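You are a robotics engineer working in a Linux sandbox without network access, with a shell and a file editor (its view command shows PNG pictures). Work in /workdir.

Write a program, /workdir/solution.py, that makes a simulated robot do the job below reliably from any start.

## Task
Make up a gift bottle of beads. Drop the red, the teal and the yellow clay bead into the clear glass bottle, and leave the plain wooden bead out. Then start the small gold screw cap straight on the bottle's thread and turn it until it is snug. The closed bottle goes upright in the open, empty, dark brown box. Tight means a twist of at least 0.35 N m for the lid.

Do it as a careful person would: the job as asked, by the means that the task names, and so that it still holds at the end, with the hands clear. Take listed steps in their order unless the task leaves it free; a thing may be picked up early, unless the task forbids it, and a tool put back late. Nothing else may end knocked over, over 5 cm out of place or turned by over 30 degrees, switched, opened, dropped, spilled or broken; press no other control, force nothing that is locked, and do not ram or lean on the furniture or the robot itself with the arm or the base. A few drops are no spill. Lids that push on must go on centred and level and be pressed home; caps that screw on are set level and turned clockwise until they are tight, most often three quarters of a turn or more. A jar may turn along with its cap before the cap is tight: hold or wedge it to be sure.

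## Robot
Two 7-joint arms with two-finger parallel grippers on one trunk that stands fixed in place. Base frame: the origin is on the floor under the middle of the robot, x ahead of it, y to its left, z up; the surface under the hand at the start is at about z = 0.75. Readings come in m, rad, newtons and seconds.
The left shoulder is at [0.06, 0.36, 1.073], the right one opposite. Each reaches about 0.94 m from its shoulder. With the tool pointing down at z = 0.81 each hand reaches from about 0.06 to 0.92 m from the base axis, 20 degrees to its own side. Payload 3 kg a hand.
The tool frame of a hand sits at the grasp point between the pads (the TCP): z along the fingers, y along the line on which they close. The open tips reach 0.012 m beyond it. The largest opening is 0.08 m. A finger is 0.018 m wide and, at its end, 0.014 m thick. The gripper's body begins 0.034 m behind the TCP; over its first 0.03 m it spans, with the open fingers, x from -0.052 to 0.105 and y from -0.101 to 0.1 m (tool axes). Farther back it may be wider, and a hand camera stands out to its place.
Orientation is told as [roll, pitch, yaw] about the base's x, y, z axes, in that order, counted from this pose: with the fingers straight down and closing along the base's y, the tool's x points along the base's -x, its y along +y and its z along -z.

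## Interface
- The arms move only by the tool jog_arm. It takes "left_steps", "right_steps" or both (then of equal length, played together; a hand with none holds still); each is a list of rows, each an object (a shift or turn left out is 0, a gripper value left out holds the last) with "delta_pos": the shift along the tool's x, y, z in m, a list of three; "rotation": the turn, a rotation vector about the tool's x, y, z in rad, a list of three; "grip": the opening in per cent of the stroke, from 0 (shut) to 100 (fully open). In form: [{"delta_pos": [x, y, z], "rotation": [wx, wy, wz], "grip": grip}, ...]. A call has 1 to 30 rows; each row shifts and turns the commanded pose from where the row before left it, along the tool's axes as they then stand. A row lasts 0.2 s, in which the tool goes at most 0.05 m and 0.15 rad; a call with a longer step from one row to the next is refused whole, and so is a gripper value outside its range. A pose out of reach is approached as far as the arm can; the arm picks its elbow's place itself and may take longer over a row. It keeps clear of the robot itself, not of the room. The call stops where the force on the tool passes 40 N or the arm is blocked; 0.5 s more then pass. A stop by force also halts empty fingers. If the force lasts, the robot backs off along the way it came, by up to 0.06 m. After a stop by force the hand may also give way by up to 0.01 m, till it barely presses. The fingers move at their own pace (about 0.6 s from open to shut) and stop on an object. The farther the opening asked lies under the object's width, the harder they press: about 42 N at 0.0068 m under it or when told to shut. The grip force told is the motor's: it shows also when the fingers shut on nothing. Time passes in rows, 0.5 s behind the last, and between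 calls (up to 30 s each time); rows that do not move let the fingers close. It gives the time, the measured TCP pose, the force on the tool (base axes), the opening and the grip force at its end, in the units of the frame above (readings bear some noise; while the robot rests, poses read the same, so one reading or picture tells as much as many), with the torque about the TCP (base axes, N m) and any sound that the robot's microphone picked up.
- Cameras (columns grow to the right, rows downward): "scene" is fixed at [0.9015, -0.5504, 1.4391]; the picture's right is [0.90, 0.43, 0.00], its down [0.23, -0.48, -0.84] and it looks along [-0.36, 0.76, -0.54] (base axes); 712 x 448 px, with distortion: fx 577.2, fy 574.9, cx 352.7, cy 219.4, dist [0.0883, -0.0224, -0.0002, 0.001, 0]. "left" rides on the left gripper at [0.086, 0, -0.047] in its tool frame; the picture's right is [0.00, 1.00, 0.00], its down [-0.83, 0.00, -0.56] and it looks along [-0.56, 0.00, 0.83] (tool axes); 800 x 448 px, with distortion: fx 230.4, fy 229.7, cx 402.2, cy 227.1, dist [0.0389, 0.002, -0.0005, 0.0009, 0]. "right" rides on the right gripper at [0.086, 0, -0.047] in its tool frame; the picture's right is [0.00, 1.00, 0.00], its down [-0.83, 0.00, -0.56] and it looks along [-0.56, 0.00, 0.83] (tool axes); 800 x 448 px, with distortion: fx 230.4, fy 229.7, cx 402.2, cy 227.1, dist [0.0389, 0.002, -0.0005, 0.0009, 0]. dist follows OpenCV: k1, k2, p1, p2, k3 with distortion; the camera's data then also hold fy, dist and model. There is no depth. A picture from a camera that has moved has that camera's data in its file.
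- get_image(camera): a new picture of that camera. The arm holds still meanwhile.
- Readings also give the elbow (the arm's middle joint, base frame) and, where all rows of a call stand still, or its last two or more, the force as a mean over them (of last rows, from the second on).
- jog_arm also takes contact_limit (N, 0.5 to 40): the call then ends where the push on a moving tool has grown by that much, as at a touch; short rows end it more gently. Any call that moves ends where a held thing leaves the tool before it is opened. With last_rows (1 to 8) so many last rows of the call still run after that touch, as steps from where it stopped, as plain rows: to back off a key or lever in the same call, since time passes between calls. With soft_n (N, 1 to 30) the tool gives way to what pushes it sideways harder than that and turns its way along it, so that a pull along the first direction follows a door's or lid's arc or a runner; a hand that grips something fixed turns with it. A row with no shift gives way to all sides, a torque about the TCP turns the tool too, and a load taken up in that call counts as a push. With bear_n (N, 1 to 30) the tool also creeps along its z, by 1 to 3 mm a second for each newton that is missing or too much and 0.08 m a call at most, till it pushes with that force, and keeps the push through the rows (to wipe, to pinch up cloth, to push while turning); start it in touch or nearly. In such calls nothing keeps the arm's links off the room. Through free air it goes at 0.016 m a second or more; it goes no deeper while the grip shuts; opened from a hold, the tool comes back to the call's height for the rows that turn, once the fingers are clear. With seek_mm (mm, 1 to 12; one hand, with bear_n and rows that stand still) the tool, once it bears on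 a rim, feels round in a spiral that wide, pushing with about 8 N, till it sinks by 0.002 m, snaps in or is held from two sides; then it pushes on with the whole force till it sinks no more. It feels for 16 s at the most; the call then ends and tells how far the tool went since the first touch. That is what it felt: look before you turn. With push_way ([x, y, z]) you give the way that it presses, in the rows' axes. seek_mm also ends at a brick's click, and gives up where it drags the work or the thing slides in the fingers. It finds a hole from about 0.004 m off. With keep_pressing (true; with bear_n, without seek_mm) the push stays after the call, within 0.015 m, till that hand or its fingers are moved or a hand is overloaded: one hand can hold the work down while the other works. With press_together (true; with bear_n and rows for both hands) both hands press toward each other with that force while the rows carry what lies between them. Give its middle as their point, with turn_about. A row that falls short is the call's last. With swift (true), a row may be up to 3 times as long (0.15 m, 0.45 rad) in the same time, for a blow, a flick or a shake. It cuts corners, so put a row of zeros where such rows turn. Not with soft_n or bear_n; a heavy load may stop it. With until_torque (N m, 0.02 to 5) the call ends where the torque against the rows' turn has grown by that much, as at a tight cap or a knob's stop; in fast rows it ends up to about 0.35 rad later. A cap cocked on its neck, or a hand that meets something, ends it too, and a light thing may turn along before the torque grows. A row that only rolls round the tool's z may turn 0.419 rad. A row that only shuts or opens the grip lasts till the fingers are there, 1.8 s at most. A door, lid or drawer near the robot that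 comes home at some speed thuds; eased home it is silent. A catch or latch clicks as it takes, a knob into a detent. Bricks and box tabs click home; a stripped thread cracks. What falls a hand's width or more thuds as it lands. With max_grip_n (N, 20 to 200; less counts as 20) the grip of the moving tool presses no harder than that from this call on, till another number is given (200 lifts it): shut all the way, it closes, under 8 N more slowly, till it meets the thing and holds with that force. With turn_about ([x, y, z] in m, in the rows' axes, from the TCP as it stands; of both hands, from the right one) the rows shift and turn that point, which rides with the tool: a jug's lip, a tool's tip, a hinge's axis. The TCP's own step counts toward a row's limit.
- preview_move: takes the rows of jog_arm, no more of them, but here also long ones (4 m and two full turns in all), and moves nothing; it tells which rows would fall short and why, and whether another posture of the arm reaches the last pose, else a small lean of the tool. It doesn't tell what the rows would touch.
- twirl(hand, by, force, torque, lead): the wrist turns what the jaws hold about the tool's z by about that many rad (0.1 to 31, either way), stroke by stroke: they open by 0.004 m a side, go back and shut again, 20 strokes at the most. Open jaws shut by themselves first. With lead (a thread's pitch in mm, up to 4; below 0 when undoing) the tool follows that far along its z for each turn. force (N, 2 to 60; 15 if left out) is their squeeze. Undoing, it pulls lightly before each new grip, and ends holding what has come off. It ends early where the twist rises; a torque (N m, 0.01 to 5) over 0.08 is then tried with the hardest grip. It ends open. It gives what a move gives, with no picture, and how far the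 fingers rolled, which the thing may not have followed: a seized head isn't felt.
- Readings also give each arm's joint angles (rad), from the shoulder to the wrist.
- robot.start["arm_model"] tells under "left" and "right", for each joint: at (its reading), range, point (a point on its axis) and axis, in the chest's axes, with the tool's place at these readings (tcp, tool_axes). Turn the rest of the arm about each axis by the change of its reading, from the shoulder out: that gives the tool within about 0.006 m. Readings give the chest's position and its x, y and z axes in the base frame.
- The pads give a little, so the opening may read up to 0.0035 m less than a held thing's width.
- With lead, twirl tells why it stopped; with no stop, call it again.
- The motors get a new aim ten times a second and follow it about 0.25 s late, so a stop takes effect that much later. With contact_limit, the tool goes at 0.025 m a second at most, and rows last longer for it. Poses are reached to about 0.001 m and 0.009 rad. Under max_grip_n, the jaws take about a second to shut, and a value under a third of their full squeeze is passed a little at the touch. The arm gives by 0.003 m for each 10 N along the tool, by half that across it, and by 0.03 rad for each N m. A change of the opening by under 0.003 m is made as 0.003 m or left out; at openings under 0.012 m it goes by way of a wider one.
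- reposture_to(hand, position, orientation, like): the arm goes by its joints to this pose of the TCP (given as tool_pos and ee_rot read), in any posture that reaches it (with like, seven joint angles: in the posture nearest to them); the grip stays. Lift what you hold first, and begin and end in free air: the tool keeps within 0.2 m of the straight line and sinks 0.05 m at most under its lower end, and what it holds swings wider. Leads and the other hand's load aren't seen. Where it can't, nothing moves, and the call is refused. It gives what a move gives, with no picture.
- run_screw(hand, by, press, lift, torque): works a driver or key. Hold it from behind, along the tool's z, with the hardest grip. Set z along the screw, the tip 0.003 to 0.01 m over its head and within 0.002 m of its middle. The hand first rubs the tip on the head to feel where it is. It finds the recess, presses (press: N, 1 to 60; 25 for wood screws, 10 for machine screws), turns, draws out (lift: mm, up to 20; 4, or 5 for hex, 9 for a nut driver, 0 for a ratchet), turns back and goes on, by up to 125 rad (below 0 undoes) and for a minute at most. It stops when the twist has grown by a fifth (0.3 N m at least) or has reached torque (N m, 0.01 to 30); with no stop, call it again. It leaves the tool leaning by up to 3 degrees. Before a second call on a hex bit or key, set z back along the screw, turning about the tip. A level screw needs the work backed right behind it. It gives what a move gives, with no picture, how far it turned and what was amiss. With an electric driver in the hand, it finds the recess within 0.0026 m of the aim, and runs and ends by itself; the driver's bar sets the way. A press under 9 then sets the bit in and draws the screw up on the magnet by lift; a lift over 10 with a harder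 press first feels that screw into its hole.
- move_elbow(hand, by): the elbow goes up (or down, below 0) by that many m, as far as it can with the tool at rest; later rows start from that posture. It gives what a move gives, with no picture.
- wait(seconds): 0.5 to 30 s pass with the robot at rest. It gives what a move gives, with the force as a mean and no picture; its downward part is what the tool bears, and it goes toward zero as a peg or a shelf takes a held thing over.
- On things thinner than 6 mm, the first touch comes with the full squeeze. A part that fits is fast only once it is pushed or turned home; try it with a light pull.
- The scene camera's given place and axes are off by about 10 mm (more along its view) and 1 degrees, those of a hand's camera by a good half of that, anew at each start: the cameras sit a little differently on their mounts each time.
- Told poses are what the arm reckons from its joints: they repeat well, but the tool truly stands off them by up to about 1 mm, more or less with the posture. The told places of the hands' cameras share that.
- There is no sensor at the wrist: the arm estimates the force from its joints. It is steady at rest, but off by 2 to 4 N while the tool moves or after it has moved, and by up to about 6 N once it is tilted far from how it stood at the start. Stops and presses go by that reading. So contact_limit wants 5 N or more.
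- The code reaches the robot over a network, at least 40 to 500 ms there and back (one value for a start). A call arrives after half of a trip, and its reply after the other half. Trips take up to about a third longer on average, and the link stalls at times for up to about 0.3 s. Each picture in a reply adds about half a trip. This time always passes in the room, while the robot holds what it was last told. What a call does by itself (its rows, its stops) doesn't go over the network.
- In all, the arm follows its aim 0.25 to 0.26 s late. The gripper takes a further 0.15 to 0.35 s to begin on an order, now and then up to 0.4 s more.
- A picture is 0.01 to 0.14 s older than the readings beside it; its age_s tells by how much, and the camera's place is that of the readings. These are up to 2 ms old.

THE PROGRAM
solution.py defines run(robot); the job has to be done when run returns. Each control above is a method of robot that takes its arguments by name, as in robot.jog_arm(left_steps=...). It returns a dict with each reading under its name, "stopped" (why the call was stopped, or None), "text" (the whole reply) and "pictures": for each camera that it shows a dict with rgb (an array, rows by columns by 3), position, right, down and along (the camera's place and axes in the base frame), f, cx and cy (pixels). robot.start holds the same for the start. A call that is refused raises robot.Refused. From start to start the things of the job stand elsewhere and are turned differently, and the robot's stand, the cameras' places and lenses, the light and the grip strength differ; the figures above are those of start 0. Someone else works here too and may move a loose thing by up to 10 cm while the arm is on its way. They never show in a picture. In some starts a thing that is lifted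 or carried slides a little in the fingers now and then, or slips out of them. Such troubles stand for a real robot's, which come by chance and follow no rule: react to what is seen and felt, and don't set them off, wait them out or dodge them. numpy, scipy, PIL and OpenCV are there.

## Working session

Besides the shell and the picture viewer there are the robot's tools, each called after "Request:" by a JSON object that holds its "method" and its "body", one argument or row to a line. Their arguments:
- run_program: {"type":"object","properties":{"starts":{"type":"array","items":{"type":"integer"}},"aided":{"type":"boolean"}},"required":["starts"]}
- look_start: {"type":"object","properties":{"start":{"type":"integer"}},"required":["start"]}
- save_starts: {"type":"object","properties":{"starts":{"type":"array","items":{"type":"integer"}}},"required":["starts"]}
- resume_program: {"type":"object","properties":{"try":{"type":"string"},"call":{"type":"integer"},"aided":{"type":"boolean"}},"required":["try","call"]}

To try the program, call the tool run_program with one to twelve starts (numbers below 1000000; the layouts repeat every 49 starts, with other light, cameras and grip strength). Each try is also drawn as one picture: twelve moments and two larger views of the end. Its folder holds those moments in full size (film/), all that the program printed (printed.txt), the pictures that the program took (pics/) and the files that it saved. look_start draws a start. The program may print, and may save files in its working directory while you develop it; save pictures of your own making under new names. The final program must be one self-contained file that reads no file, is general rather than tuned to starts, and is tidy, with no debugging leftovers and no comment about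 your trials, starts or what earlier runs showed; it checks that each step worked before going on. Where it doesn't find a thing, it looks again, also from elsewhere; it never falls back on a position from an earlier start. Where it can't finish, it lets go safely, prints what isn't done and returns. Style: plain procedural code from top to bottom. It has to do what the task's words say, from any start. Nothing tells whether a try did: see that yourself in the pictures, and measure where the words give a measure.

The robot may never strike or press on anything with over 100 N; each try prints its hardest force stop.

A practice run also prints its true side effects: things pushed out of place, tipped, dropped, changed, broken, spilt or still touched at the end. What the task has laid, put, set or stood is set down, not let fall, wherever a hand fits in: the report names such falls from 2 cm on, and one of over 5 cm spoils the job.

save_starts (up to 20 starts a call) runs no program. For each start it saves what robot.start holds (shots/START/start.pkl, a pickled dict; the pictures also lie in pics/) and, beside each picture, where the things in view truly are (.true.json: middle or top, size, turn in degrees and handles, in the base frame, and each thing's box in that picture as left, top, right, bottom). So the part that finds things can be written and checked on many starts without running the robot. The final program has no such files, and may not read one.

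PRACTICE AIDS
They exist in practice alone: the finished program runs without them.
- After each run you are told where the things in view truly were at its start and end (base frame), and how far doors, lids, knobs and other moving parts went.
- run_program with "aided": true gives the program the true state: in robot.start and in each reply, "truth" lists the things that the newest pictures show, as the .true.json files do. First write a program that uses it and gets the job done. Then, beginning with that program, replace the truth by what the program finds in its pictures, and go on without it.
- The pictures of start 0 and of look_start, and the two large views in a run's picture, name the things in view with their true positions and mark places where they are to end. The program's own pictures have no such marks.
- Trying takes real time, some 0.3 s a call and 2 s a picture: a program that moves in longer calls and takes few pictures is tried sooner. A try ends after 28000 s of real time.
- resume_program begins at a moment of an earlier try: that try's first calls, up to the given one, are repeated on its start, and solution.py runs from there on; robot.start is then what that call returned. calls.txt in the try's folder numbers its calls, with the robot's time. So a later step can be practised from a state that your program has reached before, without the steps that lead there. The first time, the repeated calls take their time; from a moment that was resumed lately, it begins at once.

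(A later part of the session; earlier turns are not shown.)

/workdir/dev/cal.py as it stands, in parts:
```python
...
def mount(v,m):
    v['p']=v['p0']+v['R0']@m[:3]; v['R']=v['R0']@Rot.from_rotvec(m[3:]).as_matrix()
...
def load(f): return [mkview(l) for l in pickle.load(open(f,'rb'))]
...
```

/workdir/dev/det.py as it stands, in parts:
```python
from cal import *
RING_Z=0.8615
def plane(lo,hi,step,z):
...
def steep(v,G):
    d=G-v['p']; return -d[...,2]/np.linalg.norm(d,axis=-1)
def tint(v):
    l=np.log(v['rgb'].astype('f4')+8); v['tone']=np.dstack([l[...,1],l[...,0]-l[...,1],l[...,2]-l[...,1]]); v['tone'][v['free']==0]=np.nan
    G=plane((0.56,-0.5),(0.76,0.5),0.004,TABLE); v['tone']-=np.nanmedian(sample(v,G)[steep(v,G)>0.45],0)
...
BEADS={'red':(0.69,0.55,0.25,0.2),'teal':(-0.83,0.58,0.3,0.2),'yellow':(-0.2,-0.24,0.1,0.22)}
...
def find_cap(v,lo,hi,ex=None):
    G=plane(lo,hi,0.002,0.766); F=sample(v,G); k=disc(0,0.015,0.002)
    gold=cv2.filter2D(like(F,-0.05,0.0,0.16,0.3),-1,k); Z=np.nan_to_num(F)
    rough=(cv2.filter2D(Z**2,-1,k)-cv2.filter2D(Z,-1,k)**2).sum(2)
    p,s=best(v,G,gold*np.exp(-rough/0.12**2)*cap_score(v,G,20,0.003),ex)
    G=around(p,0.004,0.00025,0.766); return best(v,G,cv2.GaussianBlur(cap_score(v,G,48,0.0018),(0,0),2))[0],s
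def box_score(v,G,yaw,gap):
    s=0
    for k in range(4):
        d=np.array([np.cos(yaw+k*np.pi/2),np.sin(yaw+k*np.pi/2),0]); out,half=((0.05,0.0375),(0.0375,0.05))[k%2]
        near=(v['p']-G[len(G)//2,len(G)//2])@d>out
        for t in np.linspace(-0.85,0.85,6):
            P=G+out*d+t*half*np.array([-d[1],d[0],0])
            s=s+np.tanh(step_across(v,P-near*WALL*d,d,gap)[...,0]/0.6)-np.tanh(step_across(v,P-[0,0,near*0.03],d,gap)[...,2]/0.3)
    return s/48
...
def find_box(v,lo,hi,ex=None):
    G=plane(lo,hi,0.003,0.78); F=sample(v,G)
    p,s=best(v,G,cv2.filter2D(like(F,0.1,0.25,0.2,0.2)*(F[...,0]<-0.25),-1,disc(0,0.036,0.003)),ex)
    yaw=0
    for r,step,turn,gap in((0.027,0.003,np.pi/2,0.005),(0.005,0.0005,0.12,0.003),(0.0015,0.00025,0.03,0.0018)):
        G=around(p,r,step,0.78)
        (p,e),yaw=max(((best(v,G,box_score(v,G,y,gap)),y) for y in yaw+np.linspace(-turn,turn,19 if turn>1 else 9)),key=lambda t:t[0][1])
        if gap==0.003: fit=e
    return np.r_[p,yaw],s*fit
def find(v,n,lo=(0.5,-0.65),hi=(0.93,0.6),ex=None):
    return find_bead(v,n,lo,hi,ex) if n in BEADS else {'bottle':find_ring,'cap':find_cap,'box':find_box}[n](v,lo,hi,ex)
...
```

```bash
cd /workdir; sed -i 's/RING_Z=0.8615/RING_Z=0.8608/; s/G=plane(lo,hi,0.002,0.766)/G=plane(lo,hi,0.002,0.7638)/; s/around(p,0.004,0.00025,0.766)/around(p,0.004,0.00025,0.7638)/; s/plane(lo,hi,0.003,0.78)/plane(lo,hi,0.003,0.779)/; s/around(p,r,step,0.78)/around(p,r,step,0.779)/; s/near\*0.03\]/near*0.029]/' dev/det.py
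cat > dev/ba.py <<'E'
from det import *
SURE={'red':0.7,'teal':0.7,'yellow':0.7,'bottle':0.4,'cap':0.48,'box':0.3}
def truths(V):
    th={}
    for n,t in zip(BEADS,[t for t in V[3]['truth'] if t['name']=='clay bead']): th[n]=t
    names={'gift bottle':'bottle','lid':'cap','kraft gift box':'box'}
    for v in V[::-1]: th.update({names[t['name']]:t for t in v['truth'] if t['name'] in names})
    for v in V:
        th=dict(th); th.update({names[t['name']]:t for t in v['truth'] if t['name'] in names}); v['th']=th
if __name__=='__main__':
  out={}
  for f in sorted(glob.glob('runs/01[34]_*/log.pkl'))[int(sys.argv[1])::2]:
    V=load(f); truths(V)
    for v in V:
        tint(v); v['seen']={n:find(v,n,hi=(0.9,0.6)) for n in SURE}
        for k in('rgb','tone','free'): del v[k]
    out[f]=V
  pickle.dump(out,open(f'dev/seen{sys.argv[1]}.pkl','wb'))
E
(python dev/ba.py 0 & python dev/ba.py 1; wait)
cat > dev/ba2.py <<'E'
from ba import *
D={**pickle.load(open('dev/seen0.pkl','rb')),**pickle.load(open('dev/seen1.pkl','rb'))}
def hit(v,r,z):
    d=v['R']@r; return (v['p']+d*(z-v['p'][2])/d[2])[:2]
def consensus(V):
    T={}
    for n in SURE:
        c=[(v,*v['seen'][n]) for v in V if v['seen'][n][1]>SURE[n]]
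        groups=[[b for b in c if np.linalg.norm(a[1][:2]-b[1][:2])<0.03] for a in c]
        g=max(groups,key=lambda g:sum(b[2] for b in g),default=[])
        T[n]=[(v,(p[:3]-v['p0'])@v['R0'],p[2]) for v,p,s in g]
    return T
def solve(V,T,share,W):
    hands=['left','right']
    def res(x):
        for v in V: mount(v,x[6*hands.index(v['hand']):][:6])
        r=[x/np.tile([0.005]*3+[0.01]*3,2)]
        for n,t in T.items():
            if not t: continue
            P=np.array([hit(*o) for o in t]); w=np.array([W[n]/(0.0006*(np.linalg.norm(o[1])/0.3)/steep(o[0],np.r_[p,o[2]])**2) for o,p in zip(t,P)])
            means=[]
            for h in hands:
                k=np.array([o[0]['hand']==h for o in t])
                if k.any(): m=np.average(P[k],0,w[k]**2); r.append(((P[k]-m)*w[k,None]).ravel()); means.append(m)
            if len(means)==2: r.append((means[0]-means[1])*share/0.002)
        return np.concatenate(r)
    x=least_squares(res,np.zeros(12),loss='soft_l1',x_scale=0.005).x; res(x); return x
np.set_printoptions(precision=2,suppress=True,linewidth=200)
for share,W in((0,{}),(1,{}),(2,{}),(1,dict(cap=0.5,box=0.5)),(1,dict(cap=0.01,box=0.01)),(1,dict(cap=0.01,box=0.01,bottle=0.01))):
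    W={**{n:1 for n in SURE},**W}; E={n:[] for n in SURE}; M={}
    for f,V in D.items():
        T=consensus(V[:8]); x=solve(V,T,share,W); M[f,'left']=x[:6]; M[f,'right']=x[6:]
        for v in V:
            for n,(p,s) in v['seen'].items():
                c=np.array(v['th'][n]['centre'][:2])
                if s>SURE[n] and np.linalg.norm(p[:2]-c)<0.03 and steep(v,p[:3])>0.7: E[n].append(np.linalg.norm(hit(v,(p[:3]-v['p0'])@v['R0'],p[2])-c)*1e3)
    print(share,*[f'{n} {len(e)} {np.percentile(e,[50,90,100])}' for n,e in E.items()])
    if share==1 and W['cap']==1: pickle.dump(M,open('dev/mounts2.pkl','wb'))
for f,V in D.items(): print(f,{n:''.join(o[0]['hand'][0] for o in t) for n,t in consensus(V[:8]).items()})
E
python dev/ba2.py
```

```text
0 red 84 [0.78 1.82 2.31] teal 73 [0.93 1.7  2.53] yellow 51 [1.2  1.85 3.25] bottle 41 [1.1  1.88 2.67] cap 90 [1.16 2.25 3.09] box 49 [1.25 2.37 3.26]
1 red 85 [0.62 1.78 2.13] teal 73 [0.83 1.69 2.44] yellow 51 [1.12 1.91 3.02] bottle 41 [1.04 1.81 2.  ] cap 90 [1.12 2.21 2.94] box 49 [1.02 2.06 3.17]
2 red 85 [0.63 1.69 2.08] teal 73 [0.85 1.62 2.39] yellow 52 [1.22 1.88 2.91] bottle 41 [0.96 1.65 2.01] cap 90 [1.12 2.12 2.94] box 49 [1.13 2.04 3.2 ]
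1 red 85 [0.62 1.73 2.18] teal 73 [0.82 1.68 2.78] yellow 51 [1.17 1.86 3.15] bottle 41 [1.01 1.95 2.17] cap 90 [1.14 2.29 2.96] box 49 [1.09 2.11 3.14]
1 red 85 [0.76 1.69 2.21] teal 73 [0.8  1.69 2.98] yellow 51 [1.19 1.87 3.21] bottle 41 [1.   2.02 2.27] cap 90 [1.18 2.32 2.93] box 49 [1.28 2.14 4.06]
1 red 85 [0.68 1.66 2.12] teal 73 [0.95 1.51 2.87] yellow 51 [1.32 1.87 2.68] bottle 41 [1.19 1.68 2.62] cap 90 [1.16 2.31 2.86] box 49 [1.29 2.09 3.89]
runs/013_start0/log.pkl {'red': 'llllrrr', 'teal': 'lllrrr', 'yellow': 'lllrrr', 'bottle': 'l', 'cap': 'llllrrr', 'box': 'llllr'}
runs/013_start4/log.pkl {'red': 'llllrrr', 'teal': 'lrrrr', 'yellow': 'lrrrr', 'bottle': 'lr', 'cap': 'llllrrr', 'box': 'lllr'}
runs/014_start1/log.pkl {'red': 'lllrrr', 'teal': 'lllrrrr', 'yellow': 'lrrr', 'bottle': 'lllr', 'cap': 'llllr', 'box': 'lllr'}
runs/014_start59/log.pkl {'red': 'lllrrrr', 'teal': 'lllrrrr', 'yellow': 'lrrr', 'bottle': 'lllrrr', 'cap': 'llllrrr', 'box': 'lllr'}
runs/014_start60/log.pkl {'red': 'lllr', 'teal': 'lllrrrr', 'yellow': 'lrrr', 'bottle': 'llrrr', 'cap': 'llllrrr', 'box': 'llllr'}
runs/014_start7/log.pkl {'red': 'lllrrr', 'teal': 'llrrrr', 'yellow': 'lrrr', 'bottle': 'rrrr', 'cap': 'llllrrr', 'box': 'lllr'}
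runs/013_start2/log.pkl {'red': 'llllrrr', 'teal': 'lrrr', 'yellow': 'lllrr', 'bottle': 'rrrr', 'cap': 'llllrrrr', 'box': 'llllr'}
runs/013_start5/log.pkl {'red': 'llllrrr', 'teal': 'lllrrrr', 'yellow': 'lrrrr', 'bottle': 'llrrrr', 'cap': 'llllrrr', 'box': 'lllr'}
runs/014_start58/log.pkl {'red': 'lllrrr', 'teal': 'lllrrrr', 'yellow': 'lrrr', 'bottle': 'llrr', 'cap': 'llllrrr', 'box': 'lllr'}
runs/014_start6/log.pkl {'red': 'llrrrr', 'teal': 'lllrrrr', 'yellow': 'lrrr', 'bottle': 'lrr', 'cap': 'llllrrrr', 'box': 'llllr'}
runs/014_start61/log.pkl {'red': 'lllrrrr', 'teal': 'lrrr', 'yellow': 'lrrr', 'bottle': 'lrrrr', 'cap': 'lllrrr', 'box': 'llllr'}
runs/014_start8/log.pkl {'red': 'llllrrr', 'teal': 'lrrrr', 'yellow': 'rr', 'bottle': 'lrrrr', 'cap': 'llllrrr', 'box': 'lllrr'}
```

```bash
cd /workdir; python - <<'E'
import json,glob,numpy as np
R={}
for s in range(30):
    th={}
    for f in glob.glob(f'shots/{s}/pics/*.true.json'):
        j=json.load(open(f)); j=j if isinstance(j,list) else j.get('things',j)
        for t in j:
            if 'centre' in t: th[t['name'],tuple(t['centre'][:2])]=t
    for (n,c) in th:
        dl,dr=np.hypot(c[0]-.06,c[1]-.36),np.hypot(c[0]-.06,c[1]+.36)
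        if n in('clay bead','gift bottle','kraft gift box'): R.setdefault(n,[]).append(dl if 'box' in n else min(dl,dr))
for n,r in R.items(): print(n,len(r),np.sort(r)[-10:].round(3))
E
cat > solution.py <<'E'
import numpy as np
from scipy.spatial.transform import Rotation as Rot
R0=np.diag([-1.,1,-1]); SIDE={'left':1,'right':-1}
S={}; AIM={}
def axes(yaw,lean): return Rot.from_euler('yz',[-lean,yaw]).as_matrix()@R0
def meas(h): return np.array(S[h+'_tool_pos']),Rot.from_euler('xyz',S[h+'_ee_rot']).as_matrix()@R0
def rows(h,goal):
    p,R=meas(h); a=np.r_[p,AIM[h]]; d=np.array(goal,float)-a
    n=int(np.ceil(max(np.linalg.norm(d[:3])/0.04,np.hypot(d[3],d[4])/0.13,1))); out=[]
    for i in range(n):
        Rb=axes(*(a+d*(i+1)/n)[3:]); out.append({'delta_pos':(R.T@d[:3]/n).tolist(),'rotation':Rot.from_matrix(R.T@Rb).as_rotvec().tolist()}); R=Rb
    return out
def move(robot,h,goal,say=False):
    r=robot.jog_arm(**{h+'_steps':rows(h,goal)}); S.update(r); AIM[h]=np.array(goal[3:])
    p,R=meas(h); e=np.linalg.norm(p-goal[:3]); er=Rot.from_matrix(R@axes(*goal[3:]).T).magnitude()
    if say or e>0.003 or er>0.02: print(np.round(goal,2),'err %.1f %.3f'%(e*1e3,er),np.round(r[h+'_joint angles'],2),np.round(r[h+'_elbow'],2),r['stopped'],[k for k in r if 'reach' in k])
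def run(robot):
    S.update(robot.start)
    for h in SIDE: AIM[h]=np.zeros(2)
    move(robot,'left',[0.45,0.4,1.1,0,0])
    for x,y in[(0.58,-0.12),(0.58,0.1),(0.70,0.0)]:
        for az in(0.7,1.05,1.4):
            move(robot,'right',[0.5,-0.35,1.05,0,0])
            g=[x,y,0.97,az-np.pi,-1.54]; move(robot,'right',g,True); g[2]=0.804
            r=robot.preview_move(right_steps=rows('right',g)); print('   ',r['text'][:150].replace('\n',' '))
E
```

```text
clay bead 90 [0.738 0.742 0.758 0.76  0.763 0.771 0.772 0.781 0.782 0.816]
gift bottle 30 [0.7   0.706 0.71  0.73  0.74  0.742 0.752 0.763 0.792 0.85 ]
kraft gift box 19 [0.617 0.627 0.644 0.654 0.66  0.665 0.673 0.717 0.724 0.815]
```

Request:
{"method": "run_program", "body": {
  "starts": [3],
  "aided": true
}}

```text
start 3: the program crashed; ended at 38 s after 15 calls; force stops 0; side effects: none; picture: runs/015_start3/film.png
truly, at the start (base frame, m): clay bead middle [0.604, -0.156, 0.758], turned -33.0 degrees; gift bottle middle [0.624, -0.056, 0.814], turned -56.0 degrees; clay bead middle [0.565, -0.164, 0.758], turned 167.0 degrees; clay bead middle [0.68, -0.149, 0.758], turned 39.0 degrees; kraft gift box inside top [0.617, 0.254, 0.752], turned 121.0 degrees; wood bead middle [0.59, -0.33, 0.758], turned 0.0 degrees
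truly, at the end (base frame, m): clay bead middle [0.604, -0.156, 0.758], turned -33.0 degrees; gift bottle middle [0.624, -0.056, 0.814], turned -56.0 degrees; clay bead middle [0.565, -0.164, 0.758], turned 167.0 degrees; clay bead middle [0.68, -0.149, 0.758], turned 39.0 degrees; kraft gift box inside top [0.617, 0.254, 0.752], turned 121.0 degrees; lid middle [0.67, 0.05, 0.758], turned 0.0 degrees; kraft gift box middle [0.617, 0.254, 0.765], turned 121.0 degrees; wooden plaque middle [0.815, 0.165, 0.756], turned -90.0 degrees; badge front middle [0.82, -0.08, 0.754], turned -90.0 degrees; separated paint bottle middle [0.895, 0.2, 0.8], turned -90.0 degrees; badge back middle [0.82, -0.16, 0.753], turned -90.0 degrees; wooden rosette middle [0.91, 0.04, 0.754], turned -90.0 degrees; badge front middle [0.88, -0.08, 0.754], turned -90.0 degrees; badge back middle [0.88, -0.16, 0.753], turned -90.0 degrees; wood bead middle [0.59, -0.33, 0.758], turned 0.0 degrees; separated paint bottle middle [0.94, 0.25, 0.8], turned -90.0 degrees
[ 0.58 -0.12  0.97 -2.44 -1.54] err 0.9 0.008 [0.16 0.16 0.17 2.53 2.72 1.11 0.15] [ 0.19 -0.33  1.37] None []
    every row is in reach
[ 0.58 -0.12  0.97 -2.09 -1.54] err 1.2 0.004 [0.04 0.23 0.16 2.44 2.21 1.21 0.36] [ 0.21 -0.34  1.36] None []
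    every row is in reach
[ 0.58 -0.12  0.97 -1.74 -1.54] err 2.7 0.010 [-0.05  0.34  0.16  2.28  1.78  1.36  0.5 ] [ 0.24 -0.36  1.34] None []
    every row is in reach
[ 0.58  0.1   0.97 -2.44 -1.54] err 29.1 0.185 [-0.03  0.44  0.7   2.14  2.86  0.74 -0.1 ] [ 0.25 -0.31  1.33] None ['right hand out of reach, approached as far as the arm can']
    right hand would fall short: row 1, 2, 3 (row 1: joint 5 at its end (1 is at the shoulder); short by 0.032 m and 0.175 rad; another posture of the arm
[ 0.5  -0.35  1.05  0.    0.  ] err 424.9 2.515 [-0.19  0.48  0.85  2.16  2.86  0.75 -0.18] [ 0.26 -0.34  1.33] None ['right hand out of reach, approached as far as the arm can']
Traceback (most recent call last):
  File "solution.py", line 24, in run
    g=[x,y,0.97,az-np.pi,-1.54]; move(robot,'right',g,True); g[2]=0.804
                                 ~~~~^^^^^^^^^^^^^^^^^^^^^^
  File "solution.py", line 14, in move
    r=robot.jog_arm(**{h+'_steps':rows(h,goal)}); S.update(r); AIM[h]=np.array(goal[3:])
Refused: row 1 steps farther than a row can; nothing moved
```

```bash
cd /workdir; python - <<'E'
s=open('solution.py').read()
s=s.replace("for x,y in[(0.58,-0.12),(0.58,0.1),(0.70,0.0)]:\n        for az in(0.7,1.05,1.4):","for x,y in[(0.56,-0.18),(0.57,0.1),(0.70,0.0),(0.70,0.1)]:\n        for az in np.arctan2(y+0.36,x-0.06)+np.array([0.55,0.8,1.05]):")
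open('solution.py','w').write(s)
E
```

```text
(no output)
```

Request:
{"method": "run_program", "body": {
  "starts": [3],
  "aided": true
}}

```text
start 3: the program ran to its end; ended at 104 s after 37 calls; force stops 0; side effects: none; picture: runs/016_start3/film.png
truly, at the start (base frame, m): clay bead middle [0.604, -0.156, 0.758], turned -33.0 degrees; gift bottle middle [0.624, -0.056, 0.814], turned -56.0 degrees; clay bead middle [0.565, -0.164, 0.758], turned 167.0 degrees; clay bead middle [0.68, -0.149, 0.758], turned 39.0 degrees; kraft gift box inside top [0.617, 0.254, 0.752], turned 121.0 degrees; wood bead middle [0.59, -0.33, 0.758], turned 0.0 degrees
truly, at the end (base frame, m): clay bead middle [0.604, -0.156, 0.758], turned -33.0 degrees; gift bottle middle [0.624, -0.056, 0.814], turned -56.0 degrees; clay bead middle [0.565, -0.164, 0.758], turned 167.0 degrees; clay bead middle [0.68, -0.149, 0.758], turned 39.0 degrees; kraft gift box inside top [0.617, 0.254, 0.752], turned 121.0 degrees; lid middle [0.67, 0.05, 0.758], turned 0.0 degrees; wooden plaque middle [0.815, 0.165, 0.756], turned -90.0 degrees; kraft gift box middle [0.617, 0.254, 0.765], turned 121.0 degrees; separated paint bottle middle [0.895, 0.2, 0.8], turned -90.0 degrees; badge front middle [0.82, -0.08, 0.754], turned -90.0 degrees; wooden rosette middle [0.91, 0.04, 0.754], turned -90.0 degrees; separated paint bottle middle [0.94, 0.25, 0.8], turned -90.0 degrees; badge front middle [0.88, -0.08, 0.754], turned -90.0 degrees; badge back middle [0.82, -0.16, 0.753], turned -90.0 degrees; badge front middle [0.94, -0.08, 0.754], turned -90.0 degrees; badge back middle [0.88, -0.16, 0.753], turned -90.0 degrees
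[ 0.56 -0.18  0.97 -2.25 -1.54] err 0.7 0.006 [0.04 0.12 0.07 2.59 2.3  1.24 0.31] [ 0.18 -0.35  1.38] None []
    every row is in reach
[ 0.56 -0.18  0.97 -2.   -1.54] err 1.2 0.004 [-0.04  0.2   0.06  2.49  1.96  1.34  0.41] [ 0.2  -0.36  1.37] None []
    every row is in reach
[ 0.56 -0.18  0.97 -1.75 -1.54] err 1.8 0.010 [-0.1   0.29  0.07  2.36  1.68  1.46  0.48] [ 0.23 -0.37  1.35] None []
    every row is in reach
[ 0.57  0.1   0.97 -1.86 -1.54] err 2.4 0.006 [0.21 0.48 0.4  2.06 2.25 0.98 0.34] [ 0.26 -0.29  1.32] None []
    every row is in reach
[ 0.57  0.1   0.97 -1.61 -1.54] err 2.0 0.002 [0.17 0.55 0.38 1.97 1.9  1.08 0.52] [ 0.28 -0.29  1.3 ] None []
    every row is in reach
[ 0.57  0.1   0.97 -1.36 -1.54] err 2.2 0.005 [0.13 0.65 0.39 1.83 1.58 1.21 0.67] [ 0.31 -0.3   1.28] None []
    every row is in reach
[ 0.7   0.    0.97 -2.08 -1.54] err 1.3 0.006 [0.05 0.59 0.37 1.88 2.23 0.9  0.39] [ 0.3  -0.32  1.29] None []
    every row is in reach
[ 0.7   0.    0.97 -1.83 -1.54] err 2.3 0.003 [0.01 0.66 0.36 1.79 1.88 1.03 0.58] [ 0.32 -0.33  1.28] None []
    every row is in reach
[ 0.7   0.    0.97 -1.58 -1.54] err 1.5 0.006 [-0.02  0.75  0.36  1.64  1.57  1.19  0.75] [ 0.33 -0.34  1.25] None []
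    every row is in reach
[ 0.7   0.1   0.97 -1.97 -1.54] err 4.0 0.009 [0.12 0.76 0.48 1.64 2.13 0.77 0.43] [ 0.32 -0.29  1.25] None []
    every row is in reach
[ 0.7   0.1   0.97 -1.72 -1.54] err 2.3 0.007 [0.08 0.83 0.5  1.55 1.74 0.9  0.66] [ 0.34 -0.3   1.23] None []
    every row is in reach
[ 0.7   0.1   0.97 -1.47 -1.54] err 3.4 0.008 [0.07 0.94 0.48 1.38 1.42 1.1  0.87] [ 0.36 -0.3   1.2 ] None []
    every row is in reach
```

```bash
cd /workdir; ls runs/004_start3 runs/004_start3/pics runs/012_start3 runs/012_start3/pics runs/009_start3/pics | tr '\n' ' '; grep -h -i -E "seek|sank|felt|spiral|two sides" runs/0*/printed.txt | cut -c1-330 | sort | uniq | head; cat dev/mp.py
```

```text
runs/004_start3: calls.txt film film.png pics printed.txt snap000.pkl snap001.pkl snap002.pkl snap003.pkl snap004.pkl snap005.pkl snap006.pkl snap007.pkl snap008.pkl snap009.pkl solution.py  runs/004_start3/pics: 000_left.json 000_left.png 000_right.json 000_right.png 000_scene.json 000_scene.png 005_right.json 005_right.png 008_right.json 008_right.png 010_right.json 010_right.png 011_scene.json 011_scene.png 014_right.json 014_right.png 019_right.json 019_right.png 024_right.json 024_right.png 026_right.json 026_right.png 030_right.json 030_right.png 031_left.json 031_left.png  runs/009_start3/pics: 054_right.json 054_right.png 060_right.json 060_right.png 062_left.json 062_left.png 067_right.json 067_right.png 087_right.json 087_right.png 089_scene.json 089_scene.png  runs/012_start3: calls.txt film film.png pics printed.txt snap000.pkl snap001.pkl snap002.pkl snap003.pkl snap004.pkl snap005.pkl snap006.pkl snap007.pkl snap008.pkl snap009.pkl snap010.pkl snap011.pkl snap012.pkl solution.py  runs/012_start3/pics: 139_left.json 139_left.png 146_left.json 146_left.png 147_scene.json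 147_scene.png 150_left.json 150_left.png 152_left.json 152_left.png 155_left.json 155_left.png 158_left.json 158_left.png 161_left.json 161_left.png 163_left.json 163_left.png 166_left.json 166_left.png 168_left.json 168_left.png 172_left.json 172_left.png 174_left.json 174_left.png   L [0.6222, -0.0564, 0.8846] [0.002, 0.005, 1.0] [-0.2, 1.4, 0.0] [-0.23, -0.26, -0.05] 0.0388 q7 1.414 R 0.8078 [0.8, -2.4, -0.6] [0.06, 0.02, -0.11] ['the left tool went since the first touch: [-0.0022, 0.0004, -0.0093]', 'stopped in row 3 (left hand): it sank and bears again, or is held from two sides; the commanded pose is 
  L [0.6231, -0.0591, 0.8879] [0.008, 0.0, 1.002] [0.8, -0.1, -1.4] [-0.01, 0.05, 0.09] 0.0388 q7 1.47 R 0.8039 [1.2, -2.0, -1.4] [0.05, 0.03, -0.18] ['the left tool went since the first touch: [-0.0014, -0.0029, -0.009]', 'stopped in row 3 (left hand): it sank and bears again, or is held from two sides; the commanded pose is no
import sys,cv2,numpy as np,os
ims=[]
for f in sys.argv[1:]:
    im=cv2.imread(f); o=np.zeros((448,800,3),np.uint8); o[:min(448,im.shape[0]),:min(800,im.shape[1])]=im[:448,:800]
    cv2.putText(o,os.path.basename(f),(5,20),0,0.6,(0,0,255),2); ims.append(o)
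while len(ims)%2: ims.append(ims[0]*0)
cv2.imwrite('dev/m.png',np.vstack([np.hstack(ims[i:i+2]) for i in range(0,len(ims),2)]))
```

```bash
cd /workdir; python dev/mp.py runs/004_start3/pics/{008,010,024,030}_right.png runs/009_start3/pics/{062_left,087_right}.png runs/012_start3/pics/{146,152}_left.png; grep -h "since the first touch" runs/009*/printed.txt | head -1 | cut -c100-900; grep -h -i "torque" runs/01[01]*/printed.txt | cut -c100-500 | head -5
```

```text
.47 R 0.8039 [1.2, -2.0, -1.4] [0.05, 0.03, -0.18] ['the left tool went since the first touch: [-0.0014, -0.0029, -0.009]', 'stopped in row 3 (left hand): it sank and bears again, or is held from two sides; the commanded pose is now the measured one']
276] ['fingers rolled: 0.017', 'strokes: 2', 'stopped: the twist at the wrist rose to the torque asked for']
57', 'strokes: 2', 'stopped: the twist at the wrist rose to the torque asked for']
```

View /workdir/dev/m.png

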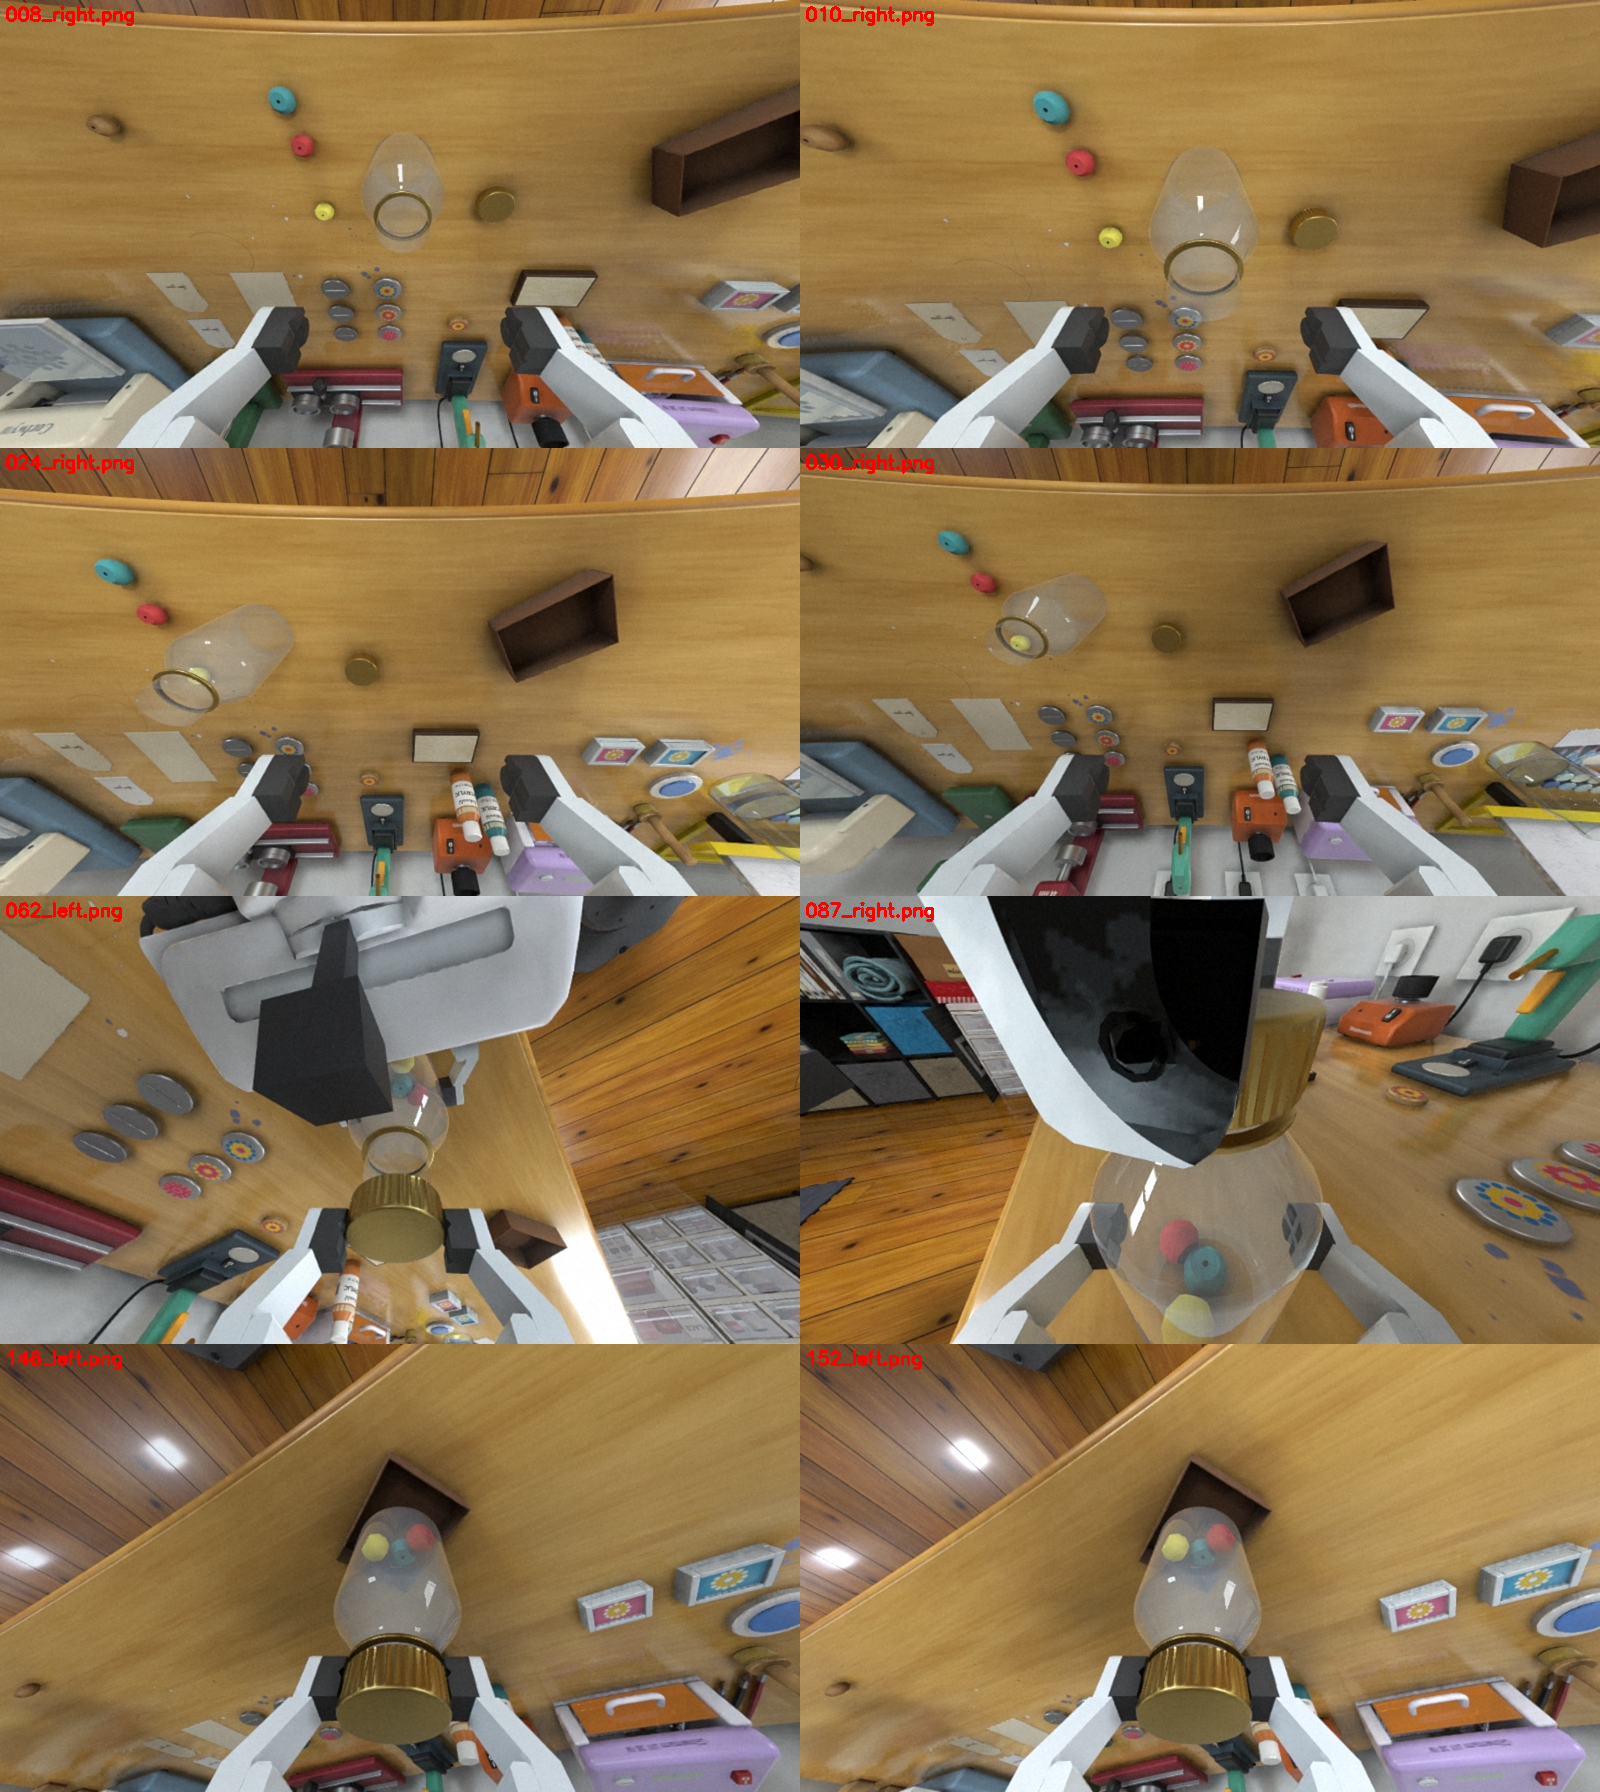

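```bash
cd /workdir; for f in runs/009_start3 runs/010_start3 runs/011_start3; do echo "## $f"; sed -n '/^def run/,$p' $f/solution.py | cut -c1-220; done; cut -c1-260 runs/009_start3/printed.txt | tail -24
```

```text
## runs/009_start3
def run(robot):
    note(robot.start); note(robot.wait(seconds=0.5))
    B=np.array([0.624,-0.056,0])
    h='left'
    move(robot,'right',[0.55,-0.3,0.95],ori(0))
    move(robot,h,[0.67,0.05,0.98],ori(-2.0))
    move(robot,h,[0.67,0.05,0.766],ori(-2.0),step=0.02,grip=70)
    grip(robot,h,0,max_grip_n=200)
    move(robot,h,[0.67,0.05,0.92],ori(-2.0),step=0.03)
    move(robot,h,[0.62,0.15,0.95],ori(1.0))
    h='right'
    R=side(np.radians(70),0.03); z=R[:,2]*[1,1,0]
    move(robot,h,B-0.09*z+[0,0,0.92],R)
    move(robot,h,B-0.06*z+[0,0,0.82],R,step=0.02)
    snap(robot,h)
    move(robot,h,B-0.004*z+[0,0,0.81],R,step=0.01,contact_limit=8)
    move(robot,h,B-0.004*z+[0,0,0.79],R,step=0.002,contact_limit=6)
    p,_=pose(h)
    move(robot,h,p+[0,0,0.003],R)
    grip(robot,h,0,max_grip_n=200)
    tr(robot)
    h='left'
    r=move(robot,h,B+[0,0,0.91],ori(1.0)); st(r)
    snap(robot,h)
    r=move(robot,h,B+[0,0,0.875],ori(1.0),step=0.005,contact_limit=6); st(r)
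    r=note(robot.jog_arm(left_steps=[{}]*3,bear_n=10,seek_mm=4)); st(r)
    tr(robot)
    for i in range(16):
        r=note(robot.jog_arm(left_steps=[{'rotation':[0,0,0.1]}]*3,bear_n=8,until_torque=0.6)); st(r)
        if r['stopped']: break
    tr(robot)
    r=note(robot.wait(seconds=1)); st(r)
    tr(robot,'scene')
## runs/010_start3
def run(robot):
    note(robot.start); note(robot.wait(seconds=0.5))
    h='left'
    s2(grip(robot,h,65))
    p,_=pose(h)
    s2(move(robot,h,[0.6243,-0.0572,0.888],ori(0.5)))
    s2(move(robot,h,[0.6243,-0.0572,0.882],ori(0.5)))
    s2(grip(robot,h,0))
    tr(robot)
    for i in range(14):
        r=note(robot.jog_arm(left_steps=[{'rotation':[0,0,0.04]}]+[{}]*2)); s2(r)
        if i%3==2: tr(robot)
    s2(grip(robot,h,65))
    tr(robot)
    r=note(robot.twirl(hand=h,by=1.5,force=30,torque=0.5,lead=4)); s2(r)
    tr(robot)
## runs/011_start3
def run(robot):
    note(robot.start); s2(note(robot.wait(seconds=0.5)))
    h='left'
    tr(robot)
    s2(note(robot.jog_arm(left_steps=[{'delta_pos':[0,0,-0.003]}])))
    tr(robot)
    s2(grip(robot,h,65))
    tr(robot)
    s2(note(robot.jog_arm(left_steps=[{'rotation':[0,0,-0.3]}]*10)))
    tr(robot)
    p,R=pose(h)
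    s2(move(robot,h,[0.6243,-0.0572,0.882],R))
    s2(grip(robot,h,0))
    tr(robot)
    for i in range(14):
        r=note(robot.jog_arm(left_steps=[{'rotation':[0,0,0.04]}]+[{}]*2)); s2(r)
        if i%2==1: tr(robot)
    s2(grip(robot,h,65))
    tr(robot)
    r=note(robot.twirl(hand=h,by=1.5,force=30,torque=0.6,lead=4)); s2(r)
    tr(robot)
    r=note(robot.twirl(hand=h,by=1.5,force=30,torque=0.9,lead=4)); s2(r)
    tr(robot)
  L [0.6231, -0.0591, 0.8879] [0.008, 0.0, 1.002] [0.8, -0.1, -1.4] [-0.01, 0.05, 0.09] 0.0388 q7 1.47 R 0.8039 [1.2, -2.0, -1.4] [0.05, 0.03, -0.18] ['the left tool went since the first touch: [-0.0014, -0.0029, -0.009]', 'stopped in row 3 (left hand): it san
    {'name': 'gift bottle', 'centre': [0.624, -0.057, 0.814], 'yaw': -56.0, 'tilt': 1, 'foot_top_z': [0.75, 0.879]}
    {'name': 'lid', 'centre': [0.624, -0.057, 0.877], 'yaw': 174.0, 'tilt': 1, 'foot_top_z': [0.868, 0.885]}
  L [0.6232, -0.0589, 0.8877] [0.011, 0.003, 0.703] [-4.7, 2.1, 8.9] [0.1, -0.05, 0.0] 0.0388 q7 1.196 R 0.804 [2.6, -1.7, -1.4] [0.15, 0.22, -0.19] []
  L [0.6231, -0.0587, 0.8876] [0.009, 0.005, 0.404] [-3.5, 3.2, 8.1] [0.02, 0.07, 0.07] 0.0388 q7 0.922 R 0.8041 [2.8, -2.4, -1.3] [0.07, 0.1, -0.18] []
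  L [0.623, -0.0583, 0.8873] [0.007, 0.005, 0.106] [-4.0, 5.0, 7.6] [0.02, -0.01, -0.04] 0.0388 q7 0.651 R 0.8041 [3.6, -2.0, -0.9] [0.21, 0.17, -0.18] []
  L [0.6233, -0.0584, 0.8871] [0.008, 0.007, -0.199] [-3.3, 4.6, 8.9] [0.13, 0.12, -0.01] 0.0388 q7 0.375 R 0.8041 [4.0, -3.8, -1.4] [0.24, 0.22, -0.14] []
  L [0.6234, -0.0578, 0.8869] [0.002, 0.007, -0.498] [-2.5, 3.7, 7.9] [-0.05, -0.11, -0.11] 0.0388 q7 0.098 R 0.8041 [4.2, -2.9, -1.3] [0.27, 0.11, -0.05] []
  L [0.6235, -0.0581, 0.8868] [0.003, 0.007, -0.796] [-2.6, 4.4, 6.2] [0.17, 0.16, 0.02] 0.0388 q7 -0.171 R 0.8041 [4.7, -4.1, -0.6] [0.25, 0.2, -0.11] []
  L [0.6239, -0.058, 0.8867] [-0.002, 0.009, -1.093] [-3.7, 6.1, 10.6] [-0.3, 0.06, 0.01] 0.0388 q7 -0.445 R 0.8041 [4.0, -4.2, -0.9] [0.27, 0.23, -0.15] []
  L [0.6242, -0.0579, 0.8864] [-0.005, 0.007, -1.396] [-3.2, 6.8, 6.3] [-0.26, -0.03, 0.01] 0.0388 q7 -0.723 R 0.8041 [4.0, -4.0, -1.4] [0.32, 0.1, -0.12] []
  L [0.6243, -0.0574, 0.8861] [-0.007, 0.002, -1.695] [-2.5, 5.3, 10.2] [-0.13, 0.01, -0.07] 0.0388 q7 -0.997 R 0.8041 [3.4, -3.5, -1.4] [0.25, 0.11, -0.16] []
  L [0.6244, -0.0579, 0.8859] [-0.008, 0.003, -1.991] [-1.0, 6.5, 7.3] [-0.23, -0.06, 0.07] 0.0388 q7 -1.265 R 0.8041 [2.7, -4.4, -1.3] [0.25, 0.01, -0.12] []
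  L [0.6248, -0.0577, 0.8857] [-0.009, 0.002, -2.297] [0.8, 6.1, 9.2] [-0.34, 0.08, -0.08] 0.0388 q7 -1.546 R 0.804 [2.1, -4.2, -1.5] [0.1, -0.2, -0.08] []
  L [0.6247, -0.0578, 0.8855] [-0.009, 0.002, -2.596] [1.4, 2.3, 8.1] [0.11, 0.16, -0.03] 0.0388 q7 -1.817 R 0.804 [2.2, -3.8, -2.1] [0.04, -0.14, -0.15] []
  L [0.6252, -0.0579, 0.8852] [-0.007, -0.005, -2.894] [2.3, 3.5, 7.7] [-0.03, -0.07, 0.03] 0.0388 q7 -2.093 R 0.8039 [2.3, -4.0, -2.2] [0.02, -0.14, -0.03] []
  L [0.625, -0.0579, 0.885] [-0.005, -0.005, 3.089] [-0.6, 2.7, 7.6] [-0.12, -0.22, 0.02] 0.0388 q7 -2.367 R 0.8039 [2.1, -3.4, -2.5] [-0.03, -0.08, -0.06] []
  L [0.6252, -0.0582, 0.8848] [-0.002, -0.004, 2.801] [1.9, 3.2, 7.3] [0.1, -0.14, 0.32] 0.0388 q7 -2.63 R 0.8039 [2.3, -2.9, -2.6] [0.09, -0.15, -0.47] []
  L [0.6248, -0.0588, 0.8846] [-0.002, -0.004, 2.496] [1.1, 4.3, 7.7] [-0.35, -0.08, 0.27] 0.0384 q7 -2.909 R 0.8038 [1.3, -3.1, -2.6] [0.07, -0.26, -0.5] []
    {'name': 'gift bottle', 'centre': [0.624, -0.057, 0.814], 'yaw': -57.0, 'tilt': 0, 'foot_top_z': [0.75, 0.878]}
    {'name': 'lid', 'centre': [0.624, -0.058, 0.874], 'yaw': -94.0, 'tilt': 0, 'foot_top_z': [0.865, 0.882]}
  L [0.6247, -0.0585, 0.8846] [0.0, -0.004, 2.494] [0.7, 3.4, 8.5] [-0.4, -0.1, 0.3] 0.0384 q7 -2.911 R 0.8038 [1.8, -2.8, -2.7] [0.06, -0.25, -0.46] []
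    {'name': 'gift bottle', 'centre': [0.624, -0.057, 0.814], 'yaw': -57.0, 'tilt': 0, 'foot_top_z': [0.75, 0.878]}
    {'name': 'lid', 'centre': [0.624, -0.057, 0.874], 'yaw': -94.0, 'tilt': 0, 'foot_top_z': [0.865, 0.882]}
```

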